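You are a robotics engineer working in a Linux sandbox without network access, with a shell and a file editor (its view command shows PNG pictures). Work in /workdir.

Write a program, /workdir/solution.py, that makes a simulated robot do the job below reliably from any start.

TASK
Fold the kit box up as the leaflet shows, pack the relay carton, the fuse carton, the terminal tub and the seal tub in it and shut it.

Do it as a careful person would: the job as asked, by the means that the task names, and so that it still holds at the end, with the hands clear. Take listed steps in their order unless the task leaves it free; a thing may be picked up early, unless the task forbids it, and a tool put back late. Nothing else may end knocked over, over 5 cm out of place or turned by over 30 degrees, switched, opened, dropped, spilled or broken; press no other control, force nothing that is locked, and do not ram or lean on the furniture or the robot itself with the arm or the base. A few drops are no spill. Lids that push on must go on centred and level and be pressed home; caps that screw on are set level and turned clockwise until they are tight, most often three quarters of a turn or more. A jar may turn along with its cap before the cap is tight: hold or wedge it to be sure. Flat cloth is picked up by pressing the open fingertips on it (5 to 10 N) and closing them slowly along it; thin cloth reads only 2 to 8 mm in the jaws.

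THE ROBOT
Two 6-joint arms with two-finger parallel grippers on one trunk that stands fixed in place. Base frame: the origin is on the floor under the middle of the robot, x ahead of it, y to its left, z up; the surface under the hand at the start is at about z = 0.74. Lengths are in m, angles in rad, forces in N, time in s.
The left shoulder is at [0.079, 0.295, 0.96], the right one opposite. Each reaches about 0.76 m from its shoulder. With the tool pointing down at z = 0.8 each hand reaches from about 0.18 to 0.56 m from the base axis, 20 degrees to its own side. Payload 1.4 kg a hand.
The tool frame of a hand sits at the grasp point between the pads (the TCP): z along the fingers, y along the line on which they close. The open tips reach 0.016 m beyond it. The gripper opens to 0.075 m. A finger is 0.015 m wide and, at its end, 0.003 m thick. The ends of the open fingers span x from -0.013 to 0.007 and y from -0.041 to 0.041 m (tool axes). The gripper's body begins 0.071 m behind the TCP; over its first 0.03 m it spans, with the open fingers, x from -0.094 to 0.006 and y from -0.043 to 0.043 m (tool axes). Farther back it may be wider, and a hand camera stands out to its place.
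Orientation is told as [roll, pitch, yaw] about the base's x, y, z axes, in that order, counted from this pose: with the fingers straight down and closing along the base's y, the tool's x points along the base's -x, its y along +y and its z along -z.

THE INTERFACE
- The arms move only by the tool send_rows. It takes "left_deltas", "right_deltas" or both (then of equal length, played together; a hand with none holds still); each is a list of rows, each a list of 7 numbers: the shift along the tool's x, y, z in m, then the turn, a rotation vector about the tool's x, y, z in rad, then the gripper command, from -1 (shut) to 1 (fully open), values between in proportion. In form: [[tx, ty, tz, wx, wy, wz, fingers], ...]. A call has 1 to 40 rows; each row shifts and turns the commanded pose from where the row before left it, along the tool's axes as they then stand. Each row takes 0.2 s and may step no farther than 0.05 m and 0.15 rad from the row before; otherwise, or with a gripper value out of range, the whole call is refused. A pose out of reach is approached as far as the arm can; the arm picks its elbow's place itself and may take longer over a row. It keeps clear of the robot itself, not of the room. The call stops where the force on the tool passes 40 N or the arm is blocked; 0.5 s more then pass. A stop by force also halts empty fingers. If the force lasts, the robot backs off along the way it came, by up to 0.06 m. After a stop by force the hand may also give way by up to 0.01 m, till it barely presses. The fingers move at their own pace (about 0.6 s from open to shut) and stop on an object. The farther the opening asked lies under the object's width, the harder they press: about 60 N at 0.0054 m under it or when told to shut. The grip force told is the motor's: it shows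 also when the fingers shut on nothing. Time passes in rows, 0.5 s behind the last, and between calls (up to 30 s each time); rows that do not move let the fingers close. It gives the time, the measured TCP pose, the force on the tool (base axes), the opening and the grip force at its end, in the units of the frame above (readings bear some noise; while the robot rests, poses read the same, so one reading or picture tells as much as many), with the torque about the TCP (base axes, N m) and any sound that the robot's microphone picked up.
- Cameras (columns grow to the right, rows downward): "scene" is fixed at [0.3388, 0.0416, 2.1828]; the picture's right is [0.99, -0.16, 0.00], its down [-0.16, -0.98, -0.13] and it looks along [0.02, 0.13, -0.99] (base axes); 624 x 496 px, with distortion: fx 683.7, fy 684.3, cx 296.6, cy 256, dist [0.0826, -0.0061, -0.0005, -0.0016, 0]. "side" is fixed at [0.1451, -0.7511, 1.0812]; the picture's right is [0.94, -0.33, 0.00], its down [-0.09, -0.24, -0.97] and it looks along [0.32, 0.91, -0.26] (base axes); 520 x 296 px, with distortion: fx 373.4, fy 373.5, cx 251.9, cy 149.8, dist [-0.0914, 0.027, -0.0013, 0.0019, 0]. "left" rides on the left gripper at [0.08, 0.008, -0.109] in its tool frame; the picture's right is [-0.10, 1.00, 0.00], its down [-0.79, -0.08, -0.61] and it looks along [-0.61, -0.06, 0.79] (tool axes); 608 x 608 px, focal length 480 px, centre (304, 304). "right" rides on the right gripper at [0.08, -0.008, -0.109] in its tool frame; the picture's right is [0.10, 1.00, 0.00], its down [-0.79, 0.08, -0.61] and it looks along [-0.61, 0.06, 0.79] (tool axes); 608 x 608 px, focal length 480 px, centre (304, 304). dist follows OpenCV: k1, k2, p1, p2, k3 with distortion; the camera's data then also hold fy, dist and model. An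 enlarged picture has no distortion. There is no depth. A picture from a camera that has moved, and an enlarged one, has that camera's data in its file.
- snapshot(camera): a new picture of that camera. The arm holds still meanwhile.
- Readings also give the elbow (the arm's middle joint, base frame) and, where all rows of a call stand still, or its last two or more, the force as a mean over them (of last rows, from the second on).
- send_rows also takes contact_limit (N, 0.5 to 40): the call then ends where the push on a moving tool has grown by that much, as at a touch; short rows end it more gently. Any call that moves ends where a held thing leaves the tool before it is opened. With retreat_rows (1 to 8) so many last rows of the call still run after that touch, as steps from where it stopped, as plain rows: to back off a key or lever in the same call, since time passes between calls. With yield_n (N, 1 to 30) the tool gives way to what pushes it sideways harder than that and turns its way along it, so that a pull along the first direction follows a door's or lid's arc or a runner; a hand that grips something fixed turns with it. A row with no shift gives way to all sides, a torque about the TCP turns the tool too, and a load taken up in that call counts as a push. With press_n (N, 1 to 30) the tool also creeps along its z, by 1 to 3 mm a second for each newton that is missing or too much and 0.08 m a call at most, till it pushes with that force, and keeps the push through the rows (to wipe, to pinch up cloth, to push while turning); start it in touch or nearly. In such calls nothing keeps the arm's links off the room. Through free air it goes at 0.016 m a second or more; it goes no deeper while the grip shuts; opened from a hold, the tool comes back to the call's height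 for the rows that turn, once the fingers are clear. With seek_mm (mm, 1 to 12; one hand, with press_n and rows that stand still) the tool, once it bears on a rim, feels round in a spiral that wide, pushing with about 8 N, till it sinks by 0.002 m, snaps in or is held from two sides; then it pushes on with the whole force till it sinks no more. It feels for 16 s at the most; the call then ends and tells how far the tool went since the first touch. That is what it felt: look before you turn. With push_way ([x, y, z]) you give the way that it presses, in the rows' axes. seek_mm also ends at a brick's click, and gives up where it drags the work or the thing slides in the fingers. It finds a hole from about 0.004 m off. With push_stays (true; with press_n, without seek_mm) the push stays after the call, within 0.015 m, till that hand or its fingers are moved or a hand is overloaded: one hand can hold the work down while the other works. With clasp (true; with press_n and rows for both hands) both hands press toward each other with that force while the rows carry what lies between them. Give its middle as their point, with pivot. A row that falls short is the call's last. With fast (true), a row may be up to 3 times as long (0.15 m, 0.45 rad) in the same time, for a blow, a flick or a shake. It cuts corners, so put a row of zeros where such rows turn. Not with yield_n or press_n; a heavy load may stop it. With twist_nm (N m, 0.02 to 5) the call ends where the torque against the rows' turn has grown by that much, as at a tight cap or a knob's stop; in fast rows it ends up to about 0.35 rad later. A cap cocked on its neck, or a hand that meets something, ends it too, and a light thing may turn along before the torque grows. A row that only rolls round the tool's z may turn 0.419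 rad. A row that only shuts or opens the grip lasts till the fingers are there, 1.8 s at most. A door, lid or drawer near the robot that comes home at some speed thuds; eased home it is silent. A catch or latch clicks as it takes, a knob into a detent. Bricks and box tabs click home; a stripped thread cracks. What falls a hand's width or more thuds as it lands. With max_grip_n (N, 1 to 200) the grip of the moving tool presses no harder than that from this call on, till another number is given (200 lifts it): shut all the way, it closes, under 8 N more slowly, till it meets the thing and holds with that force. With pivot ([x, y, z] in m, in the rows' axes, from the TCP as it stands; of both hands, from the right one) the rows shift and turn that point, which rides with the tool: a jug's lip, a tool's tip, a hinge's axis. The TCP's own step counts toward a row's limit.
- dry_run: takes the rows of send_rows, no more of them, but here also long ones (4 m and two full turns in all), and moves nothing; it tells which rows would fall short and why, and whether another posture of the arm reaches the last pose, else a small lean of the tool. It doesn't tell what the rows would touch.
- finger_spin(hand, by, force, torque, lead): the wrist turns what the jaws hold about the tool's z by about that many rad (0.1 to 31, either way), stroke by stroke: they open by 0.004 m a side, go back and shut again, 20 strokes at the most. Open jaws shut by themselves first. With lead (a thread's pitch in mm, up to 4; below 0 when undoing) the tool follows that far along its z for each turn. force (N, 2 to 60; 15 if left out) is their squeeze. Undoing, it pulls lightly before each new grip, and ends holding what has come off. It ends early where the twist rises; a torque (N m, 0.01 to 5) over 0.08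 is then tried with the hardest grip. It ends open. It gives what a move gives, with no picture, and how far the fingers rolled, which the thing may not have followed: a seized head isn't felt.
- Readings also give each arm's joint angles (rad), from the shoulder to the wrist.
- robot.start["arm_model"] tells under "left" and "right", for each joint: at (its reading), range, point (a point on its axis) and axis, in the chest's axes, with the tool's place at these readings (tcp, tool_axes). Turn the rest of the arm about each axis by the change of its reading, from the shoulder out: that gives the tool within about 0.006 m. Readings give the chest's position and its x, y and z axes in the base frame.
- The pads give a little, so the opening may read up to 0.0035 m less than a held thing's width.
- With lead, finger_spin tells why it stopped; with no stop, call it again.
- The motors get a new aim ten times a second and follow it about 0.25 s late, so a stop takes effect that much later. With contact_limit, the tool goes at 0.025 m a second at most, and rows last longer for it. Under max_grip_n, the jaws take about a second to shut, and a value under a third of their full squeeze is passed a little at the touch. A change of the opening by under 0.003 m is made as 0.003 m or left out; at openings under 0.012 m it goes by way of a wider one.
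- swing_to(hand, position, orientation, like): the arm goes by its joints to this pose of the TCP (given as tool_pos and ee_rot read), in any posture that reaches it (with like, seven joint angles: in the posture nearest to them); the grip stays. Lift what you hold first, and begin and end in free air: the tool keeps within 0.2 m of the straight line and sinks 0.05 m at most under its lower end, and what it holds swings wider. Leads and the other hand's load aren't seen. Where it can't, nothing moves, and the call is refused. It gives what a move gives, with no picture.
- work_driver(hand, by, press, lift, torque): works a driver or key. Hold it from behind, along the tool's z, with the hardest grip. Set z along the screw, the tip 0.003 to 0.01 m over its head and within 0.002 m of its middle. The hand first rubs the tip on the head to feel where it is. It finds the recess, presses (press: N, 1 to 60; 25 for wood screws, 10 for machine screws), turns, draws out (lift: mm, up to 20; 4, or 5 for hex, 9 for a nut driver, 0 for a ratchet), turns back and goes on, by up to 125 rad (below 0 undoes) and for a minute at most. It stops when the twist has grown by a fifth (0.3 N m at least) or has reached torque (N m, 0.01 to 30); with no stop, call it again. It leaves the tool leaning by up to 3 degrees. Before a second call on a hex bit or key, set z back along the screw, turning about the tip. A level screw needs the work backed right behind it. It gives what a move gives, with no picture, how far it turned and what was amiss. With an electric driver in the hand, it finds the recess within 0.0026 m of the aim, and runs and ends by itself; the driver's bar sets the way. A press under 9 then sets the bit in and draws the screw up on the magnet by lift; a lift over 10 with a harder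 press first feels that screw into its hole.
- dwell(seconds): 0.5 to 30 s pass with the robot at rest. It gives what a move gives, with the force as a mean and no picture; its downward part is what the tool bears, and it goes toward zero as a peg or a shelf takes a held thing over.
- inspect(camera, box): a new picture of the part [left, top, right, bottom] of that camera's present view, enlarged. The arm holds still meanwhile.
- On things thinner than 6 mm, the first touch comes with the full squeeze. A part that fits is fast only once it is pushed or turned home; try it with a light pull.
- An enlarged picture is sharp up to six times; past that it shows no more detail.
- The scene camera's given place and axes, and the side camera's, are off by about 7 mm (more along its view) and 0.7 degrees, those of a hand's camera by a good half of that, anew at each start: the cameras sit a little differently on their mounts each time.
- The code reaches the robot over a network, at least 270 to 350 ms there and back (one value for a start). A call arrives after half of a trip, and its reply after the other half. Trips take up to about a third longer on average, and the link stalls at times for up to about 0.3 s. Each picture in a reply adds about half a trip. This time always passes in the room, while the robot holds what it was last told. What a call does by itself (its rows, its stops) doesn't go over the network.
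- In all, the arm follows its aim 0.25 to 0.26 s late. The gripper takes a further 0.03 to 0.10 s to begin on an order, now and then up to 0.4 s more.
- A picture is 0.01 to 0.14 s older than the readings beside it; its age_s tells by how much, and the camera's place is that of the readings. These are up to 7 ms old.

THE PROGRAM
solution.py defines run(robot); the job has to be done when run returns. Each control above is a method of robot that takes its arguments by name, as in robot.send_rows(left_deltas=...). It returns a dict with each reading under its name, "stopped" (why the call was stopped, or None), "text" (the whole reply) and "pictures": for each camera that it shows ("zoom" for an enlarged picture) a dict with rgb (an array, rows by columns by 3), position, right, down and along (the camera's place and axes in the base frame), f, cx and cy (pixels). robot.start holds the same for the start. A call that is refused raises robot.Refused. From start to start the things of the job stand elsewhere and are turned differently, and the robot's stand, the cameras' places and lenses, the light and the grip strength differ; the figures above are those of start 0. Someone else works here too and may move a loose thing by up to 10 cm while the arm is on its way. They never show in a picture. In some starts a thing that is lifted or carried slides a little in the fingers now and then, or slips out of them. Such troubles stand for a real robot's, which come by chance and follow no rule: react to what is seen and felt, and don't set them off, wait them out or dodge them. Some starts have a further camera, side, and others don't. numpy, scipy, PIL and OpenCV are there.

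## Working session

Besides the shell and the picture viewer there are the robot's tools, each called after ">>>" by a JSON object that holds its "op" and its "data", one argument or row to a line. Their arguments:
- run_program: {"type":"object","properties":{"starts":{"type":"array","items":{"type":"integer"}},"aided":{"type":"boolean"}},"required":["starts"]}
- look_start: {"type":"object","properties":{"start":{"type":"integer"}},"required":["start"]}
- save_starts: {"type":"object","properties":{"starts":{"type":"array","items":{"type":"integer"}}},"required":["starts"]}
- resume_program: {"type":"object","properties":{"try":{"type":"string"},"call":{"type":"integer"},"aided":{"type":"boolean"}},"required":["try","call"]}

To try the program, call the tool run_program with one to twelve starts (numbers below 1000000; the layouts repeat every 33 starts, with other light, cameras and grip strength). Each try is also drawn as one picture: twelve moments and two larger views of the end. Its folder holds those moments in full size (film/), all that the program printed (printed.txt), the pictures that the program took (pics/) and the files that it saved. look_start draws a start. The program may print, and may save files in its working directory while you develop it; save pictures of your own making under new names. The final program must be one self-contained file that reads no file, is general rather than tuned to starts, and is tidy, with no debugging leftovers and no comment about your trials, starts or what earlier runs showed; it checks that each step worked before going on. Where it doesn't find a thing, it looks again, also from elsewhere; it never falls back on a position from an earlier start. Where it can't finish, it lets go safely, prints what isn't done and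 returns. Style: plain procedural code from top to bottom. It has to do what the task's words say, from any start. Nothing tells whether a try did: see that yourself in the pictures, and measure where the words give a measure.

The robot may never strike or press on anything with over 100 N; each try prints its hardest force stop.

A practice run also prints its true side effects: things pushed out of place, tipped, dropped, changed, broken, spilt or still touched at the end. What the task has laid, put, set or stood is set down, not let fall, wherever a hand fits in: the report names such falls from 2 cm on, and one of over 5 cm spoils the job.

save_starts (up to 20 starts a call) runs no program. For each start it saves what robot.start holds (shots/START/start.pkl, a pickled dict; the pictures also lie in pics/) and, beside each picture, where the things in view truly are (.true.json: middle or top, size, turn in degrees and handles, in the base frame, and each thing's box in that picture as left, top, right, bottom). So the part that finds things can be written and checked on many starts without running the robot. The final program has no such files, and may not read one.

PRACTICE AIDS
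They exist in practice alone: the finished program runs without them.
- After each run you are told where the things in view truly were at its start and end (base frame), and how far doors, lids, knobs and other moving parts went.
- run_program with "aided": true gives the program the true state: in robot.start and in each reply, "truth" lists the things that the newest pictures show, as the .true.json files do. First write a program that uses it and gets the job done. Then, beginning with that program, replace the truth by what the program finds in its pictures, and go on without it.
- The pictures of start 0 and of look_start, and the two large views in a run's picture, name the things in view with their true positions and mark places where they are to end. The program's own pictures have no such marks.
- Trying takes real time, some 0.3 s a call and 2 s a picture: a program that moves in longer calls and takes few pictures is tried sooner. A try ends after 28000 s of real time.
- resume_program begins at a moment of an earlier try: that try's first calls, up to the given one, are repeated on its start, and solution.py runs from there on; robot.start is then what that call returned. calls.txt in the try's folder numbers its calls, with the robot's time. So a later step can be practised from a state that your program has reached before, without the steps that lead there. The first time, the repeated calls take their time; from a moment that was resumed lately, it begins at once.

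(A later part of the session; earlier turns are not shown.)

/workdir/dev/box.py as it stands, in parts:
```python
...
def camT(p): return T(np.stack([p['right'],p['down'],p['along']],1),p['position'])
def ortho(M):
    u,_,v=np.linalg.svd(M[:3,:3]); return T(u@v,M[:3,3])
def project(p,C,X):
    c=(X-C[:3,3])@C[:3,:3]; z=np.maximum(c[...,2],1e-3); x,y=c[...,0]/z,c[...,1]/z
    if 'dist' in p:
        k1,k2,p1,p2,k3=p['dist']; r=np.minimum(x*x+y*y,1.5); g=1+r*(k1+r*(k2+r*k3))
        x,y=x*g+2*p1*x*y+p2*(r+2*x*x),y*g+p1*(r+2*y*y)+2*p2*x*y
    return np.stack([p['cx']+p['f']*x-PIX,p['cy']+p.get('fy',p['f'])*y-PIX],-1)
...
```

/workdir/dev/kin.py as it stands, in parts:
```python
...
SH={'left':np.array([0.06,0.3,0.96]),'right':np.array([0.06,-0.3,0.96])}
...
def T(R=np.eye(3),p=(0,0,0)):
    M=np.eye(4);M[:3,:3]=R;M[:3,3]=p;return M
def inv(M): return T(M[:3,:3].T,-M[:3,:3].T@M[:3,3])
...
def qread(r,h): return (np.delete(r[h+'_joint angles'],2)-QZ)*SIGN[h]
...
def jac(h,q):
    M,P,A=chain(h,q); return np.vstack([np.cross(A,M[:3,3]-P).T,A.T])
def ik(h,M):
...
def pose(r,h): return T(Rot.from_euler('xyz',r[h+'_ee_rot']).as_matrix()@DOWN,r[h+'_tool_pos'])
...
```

View /workdir/view/a.png

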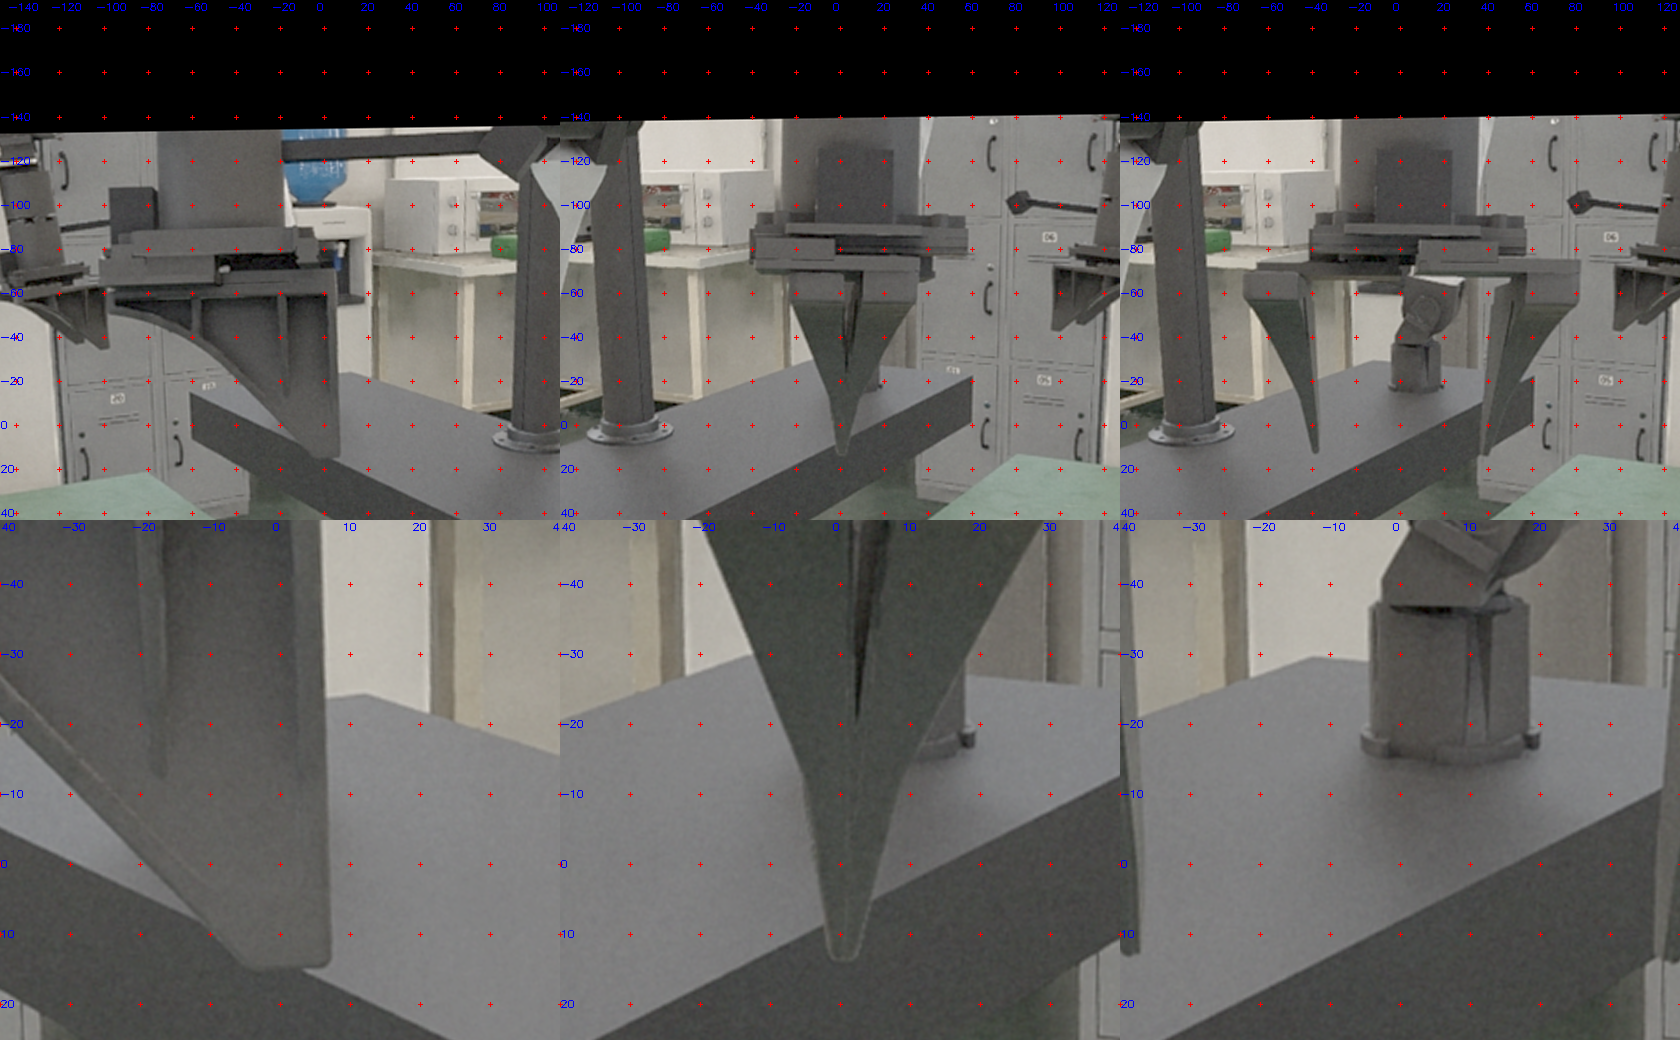

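```bash
cd /workdir
cat > tools/fric2.py <<'E'
import sys,pickle; sys.path.insert(0,'/workdir/dev')
from kin import *
S,L=pickle.load(open(sys.argv[1],'rb'))
np.set_printoptions(precision=0,suppress=True,linewidth=170,formatter={'float':lambda v:'%5.0f'%v})
h='right';prev=qread(S,h);pc=prev;k=0
for hh,P,r in L[:30]:
    q=ik(h,pose(r,h)); qc=ik(h,P[-1])
    print((qc-pc)*1000,(q-prev)*1000,(qc-q)*1000,jac(h,q).T@np.r_[r[h+'_mean force'] if h+'_mean force' in r else r[h+'_wrist_force'],r[h+'_ft_torque']]*100)
    prev=q;pc=qc
E
python3 tools/fric2.py runs/006_start1/log.pkl
```

```text
[  209   520  -174  -565  -606  -123] [  205   502  -163  -564  -593  -108] [    3    17   -11    -1   -14   -15] [   78    42   151   112   -25    14]
[   -6     7     4     4     0     7] [   -5    13     0     0    -7    -6] [    2    12    -6     2    -7    -3] [  -10     9    48    39     6    11]
[   -9    -2    -6     7     0    -4] [   -2    -1    -8     6     2     1] [   -5    10    -4     3    -8    -7] [   26    30    53    34    -4     8]
[   -9    -3     0    -3    16    12] [  -10     1    -1     1     5     2] [   -5     7    -3    -1     3     3] [   50    -1    34    28   -20     3]
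[  -33   -23    -2    -5     3     3] [  -35    -1    -2    -9     1     4] [   -2   -15    -4     3     5     2] [  -31    -5  -100   -84    18    -9]
[   25   -13    -5    25     8     8] [   19    -8    -0    17     7     8] [    4   -20    -8    10     5     2] [  -21    93    16   -33    25   -14]
[  549  -176   234  -252   689   242] [  552  -190   230  -236   686   240] [    1    -7    -5    -6     8     4] [   -6    17    40    26    -1    -3]
[   -1   -11    -1     1     0    -6] [   -0    -1    -0    -1     1    -1] [    0   -17    -6    -4     8    -1] [    7    61    42     8    -6     1]
[    7    11     4   -10     9    -6] [    4     0    -0    -8    11    -1] [    4    -7    -2    -6     6    -6] [   -7   -12   -52   -35    -2    -1]
[   11   -13    11    -0   -15    -4] [   10    -4     5    -3    -6    -5] [    4   -16     4    -3    -3    -5] [  -71    56     8   -17    20    -2]
[    1     3   -12   -13     2    -6] [    3     1    -1   -11     2    -3] [    2   -13    -7    -5    -3    -7] [   -2     2   -25   -17     2     3]
[    3     9   -20     3    15    -4] [    2     0   -19     2     7    -6] [    3    -5    -8    -4     5    -5] [  -34    65   111    63     7    -8]
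[  -46   -19    -7    18   -58   258] [  -40    -7    -5    10   -45   246] [   -3   -17    -9     4    -8     7] [    4    86    33    -6     4    -4]
[   -1    -5     9     2   -20   -14] [    0    -4     1    -1   -16    -1] [   -4   -17    -0     8   -12    -6] [   -2    34   -39   -49     7     4]
[   11     8    -8    -0     5     6] [    6     0    -1     4     1     0] [    0   -10    -7     4    -8    -1] [  -52   102    99    40    23    -9]
[   11     3    -1    -3    13   -27] [    6     0    -5     5     3   -16] [    5    -7    -3    -4     2   -12] [  -37    69    72    30    12    -3]
[   -2     0   -17     4    -8    10] [    1     1   -18     4    -2     0] [    2    -7    -2    -4    -4    -2] [   -8     2   -17   -14     3    -2]
[   -2     8    15     5   -11   -18] [   -1    -1     6    -0    -7   -13] [    2     2     7     1    -8    -7] [    6   -14   -35   -23    -1     6]
[  217     6    -6   403   486   540] [  214    -0    16   395   470   526] [    5     8   -15     8     8     7] [  -33    47   111    67     2   -11]
[    0     0    -9     6   -12     8] [    3    -1    -9     3     0     8] [    3     9   -14    11    -5     7] [  -66    46   104    64    21   -14]
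[   18   -18   -30     7    31   -12] [   17    -0   -37    19    17    -3] [    4    -9    -7    -0     9    -2] [  -26    71    79    27    -4    -2]
[  -15     7   -10    -6    -4     6] [  -10    -0    -5    -8     1    -0] [   -1    -2   -12     2     4     4] [  -16    68   126    71    -4    -7]
[   -5     3    -2   -10    -4   -11] [   -4    -1    -2    -9     0    -4] [   -2     2   -12     1     1    -3] [    4    52    90    49   -13    -3]
[    0   -13   -13    17    -1    -1] [   -0     0   -24    18     0     0] [   -2   -11    -1     1    -0    -3] [  -17    63   107    56    -6    -2]
[ -331    -5    52    72  -259 -1311] [ -330   -30    62    59  -251 -1308] [   -2    13   -11    13    -8    -6] [    2    12    99    78    -4     9]
[   10    -7   -13   -11    -5    20] [    3     1   -17     1    -8     6] [    4     5    -7     1    -4     8] [  -32    25    94    67     8     6]
[  -14     2   -26    -0    11    -3] [   -7    -2   -20     1     1    -1] [   -3     9   -13     0     5     5] [  -27    43    99    59    -1     6]
[   -8     3     8     8    24     3] [   -7     1     1     1    24     2] [   -4    10    -5     7     5     6] [  -35     7    49    39     7     0]
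[   -7    -2    -1     1    -0     2] [   -7     1    -1     2    -1     4] [   -4     8    -5     6     6     4] [  -16    22    62    38    -6     3]
[  -20    10    -7   -14     8    16] [  -20     4     1    -8     6    16] [   -4    14   -14     0     7     4] [   15    36    83    51   -23     8]
```

```bash
cd /workdir; cat > tools/col.py <<'E'
import sys,pickle,json,glob; sys.path.insert(0,'/workdir/dev')
from box import *
R={}
for i in range(35):
    s=pickle.load(open(f'shots/{i}/start.pkl','rb'))
    Tt={}
    for f in glob.glob(f'shots/{i}/pics/*.true.json'):
        for t in json.load(open(f))['things']: Tt[t['name']]=t
    for c in ('scene','left','right'):
        p=s['pictures'][c]; im=cv2.GaussianBlur(p['rgb'].astype('f4'),(0,0),1.0)
        f=np.log((im[...,0]+4)/(im[...,1]+4)); g=np.log((im[...,2]+4)/(im[...,1]+4)); L=im[...,1]
        def add(k,m):
            if m.sum()>20: R.setdefault((c=='scene',k),[]).append([np.median(f[m]),np.median(g[m]),np.median(L[m]),f[m].std(),g[m].std()])
        add('table',(f<-0.2)&(L>55))
        if c!='scene':
            m=np.zeros(f.shape,bool); m[560:600,200:400]=1; add('grip',m)
            m=(f>0.15)&(f<.5)&(g<-0.2)&(g>-.8)&(L>50); m[400:]=0
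            if m.sum()>5000: add('card',m)
        else:
            b=Tt['kit box']; u=project(p,camT(p),np.array(b['centre'])).astype(int)
            m=np.zeros(f.shape,bool); m[u[1]-15:u[1]+15,u[0]-15:u[0]+15]=1; add('card',m&(f>0.12)&(L>40))
            for n,t in (('relay carton',(f<-.3)&(g>.2)),('fuse carton',(g<-.8)),('terminal tub',(f<-.6)&(g<-.3)),('seal tub',f>.5)):
                u=project(p,camT(p),np.array(Tt[n]['centre'])).astype(int)
                m=np.zeros(f.shape,bool); m[u[1]-18:u[1]+18,u[0]-18:u[0]+18]=1; add(n,m&t)
for k,v in R.items(): print(k,len(v),np.min(v,0).round(2),np.median(v,0).round(2),np.max(v,0).round(2))
ims=[]
for i in (0,1,2,3):
  for h in ('left','right'):
    s=pickle.load(open(f'shots/{i}/start.pkl','rb')); im=s['pictures'][h]['rgb'][:,:,::-1]
    ims.append(np.vstack([cv2.resize(im[210:330,x:x+100],None,fx=2,fy=2,interpolation=cv2.INTER_CUBIC) for x in (110,390)]))
cv2.imwrite('view/a.png',np.hstack(ims))
E
python3 tools/col.py
```

```text
(True, 'table') 35 [-0.31 -0.29 85.54  0.02  0.01] [ -0.25  -0.18 106.34   0.03   0.03] [ -0.21   0.01 149.06   0.24   0.3 ]
(True, 'card') 35 [ 0.16 -0.44 93.91  0.    0.01] [  0.23  -0.35 112.74   0.     0.01] [  0.32  -0.26 156.99   0.02   0.04]
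(True, 'relay carton') 29 [-0.55  0.31 35.08  0.02  0.07] [-0.41  0.46 50.95  0.08  0.12] [-0.32  0.59 81.59  0.17  0.18]
(True, 'fuse carton') 29 [ 0.14 -1.26 62.12  0.02  0.04] [  0.19  -0.95 102.8    0.04   0.15] [  0.31  -0.85 153.78   0.06   0.38]
(True, 'seal tub') 29 [ 0.55 -0.87 51.4   0.02  0.08] [ 0.64 -0.72 87.78  0.07  0.16] [  0.7   -0.45 130.14   0.13   0.25]
(False, 'table') 70 [-0.81 -0.84 59.5   0.01  0.01] [ -0.25  -0.18 100.7    0.04   0.06] [ -0.21   0.46 151.21   0.29   0.35]
(False, 'grip') 70 [-0.06 -0.25 10.96  0.01  0.01] [ 0.05 -0.03 27.06  0.02  0.03] [ 0.38  0.06 48.44  0.11  0.15]
(False, 'card') 55 [ 0.16 -0.48 90.21  0.01  0.01] [  0.23  -0.34 107.3    0.01   0.02] [  0.47  -0.26 150.85   0.09   0.11]
(True, 'terminal tub') 28 [-1.   -0.9  66.7   0.11  0.08] [-0.85 -0.69 97.29  0.16  0.11] [ -0.77  -0.57 122.72   0.21   0.13]
```

View /workdir/view/a.png

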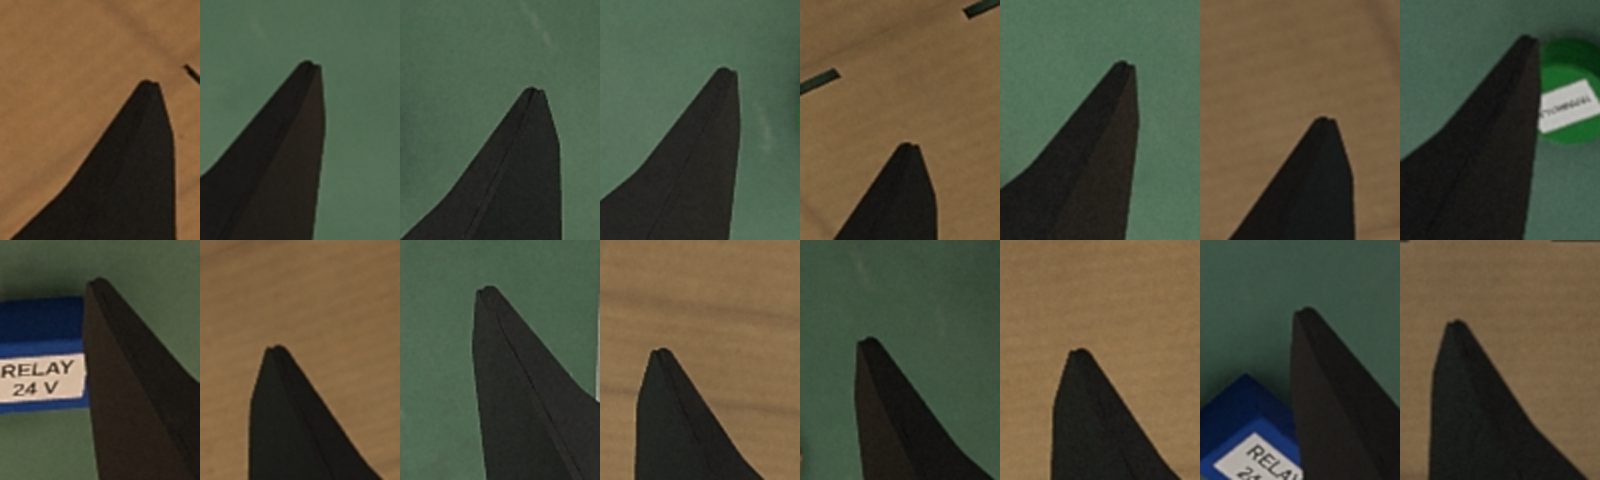

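```bash
cd /workdir; cat > tools/tips.py <<'E'
import sys,pickle; sys.path.insert(0,'/workdir/dev')
from box import *
def tips(p):
    im=cv2.GaussianBlur(p['rgb'].astype('f4').max(2),(0,0),0.8); out=[]
    for x0,x1 in((90,300),(310,520)):
        dark=np.median(im[400:440,x0:x1][im[400:440,x0:x1]<np.percentile(im[400:440,x0:x1],30)])
        w=im[200:420,x0:x1]; lvl=(np.percentile(w,80)+dark)/2
        n,lab,st,_=cv2.connectedComponentsWithStats(cv2.morphologyEx((w<lvl).astype('u1'),cv2.MORPH_OPEN,np.ones((3,3))))
        k=1+st[1:,4].argmax(); ys,xs=np.nonzero(lab==k); m=ys<ys.min()+4
        out.append([xs[m].mean()+x0,ys.min()+200])
    return np.array(out)
for h in SH:
    A=[]
    for i in range(35):
        s=pickle.load(open(f'shots/{i}/start.pkl','rb')); p=s['pictures'][h]
        K=inv(pose(s,h))@ortho(camT(p)); u=tips(p)
        d=np.c_[(u+0.5-304)/480.3,[1,1]]@K[:3,:3].T
        # both on the plane z=16mm
        X=K[:3,3]+d*((0.0155-K[2,3])/d[:,2:3]); A.append(np.r_[X[0,:2],X[1,:2],X[1,1]-X[0,1],X[1,0]-X[0,0],s[h+'_gripper_width']]*1000)
    A=np.array(A); print(h,np.median(A,0).round(1),A.std(0).round(1)); print(A[:,4].round(1),A[:,5].round(1))
E
python3 tools/tips.py
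```

```text
left [  6.5 -38.7   6.9  38.9  78.9   0.3  75. ] [4.9 3.3 4.4 3.7 4.1 4.7 0.1]
[72.1 77.6 82.  83.3 72.4 80.3 80.5 74.7 78.4 74.7 76.  77.5 81.7 79.5 76.2 87.3 82.  84.4 81.  79.6 73.2 80.3 78.9 79.  78.8 81.2 74.8 74.5 75.5 81.5 86.5 79.6 75.4
 71.2 70.5] [  0.4  -0.3   1.1   0.9   8.6   0.3   0.7   0.3  -0.3  -0.5   0.3  -0.1   0.6  -0.    0.1   2.1  16.6 -18.5   0.1   0.5   0.2   0.3   1.   -0.4   0.3  -0.1   1.   -0.5
   0.5  -0.    3.2   8.8   0.6   2.9   2.8]
right [  5.  -40.4   4.8  38.6  78.3  -0.2  75. ] [3.3 4.5 2.9 2.6 4.4 1.3 0.1]
[80.5 75.9 79.1 66.9 79.8 76.1 77.6 80.8 78.5 77.9 79.9 78.3 76.3 77.9 77.6 75.  78.4 99.5 81.  77.8 78.7 77.  77.9 75.5 76.8 82.3 78.6 78.  79.8 80.  77.8 79.9 78.2
 81.2 82.5] [-0.3  0.2 -0.4 -2.  -2.5  0.4 -0.8  0.2 -0.1 -0.7 -0.   0.1  0.5 -1.2 -0.4  0.1 -0.9 -7.3 -0.4  0.2  0.1  0.2 -0.5  0.  -0.2 -0.6 -0.1  0.2 -0.7 -0.3 -0.7  0.1  0.1
 -0.2 -0.5]
```

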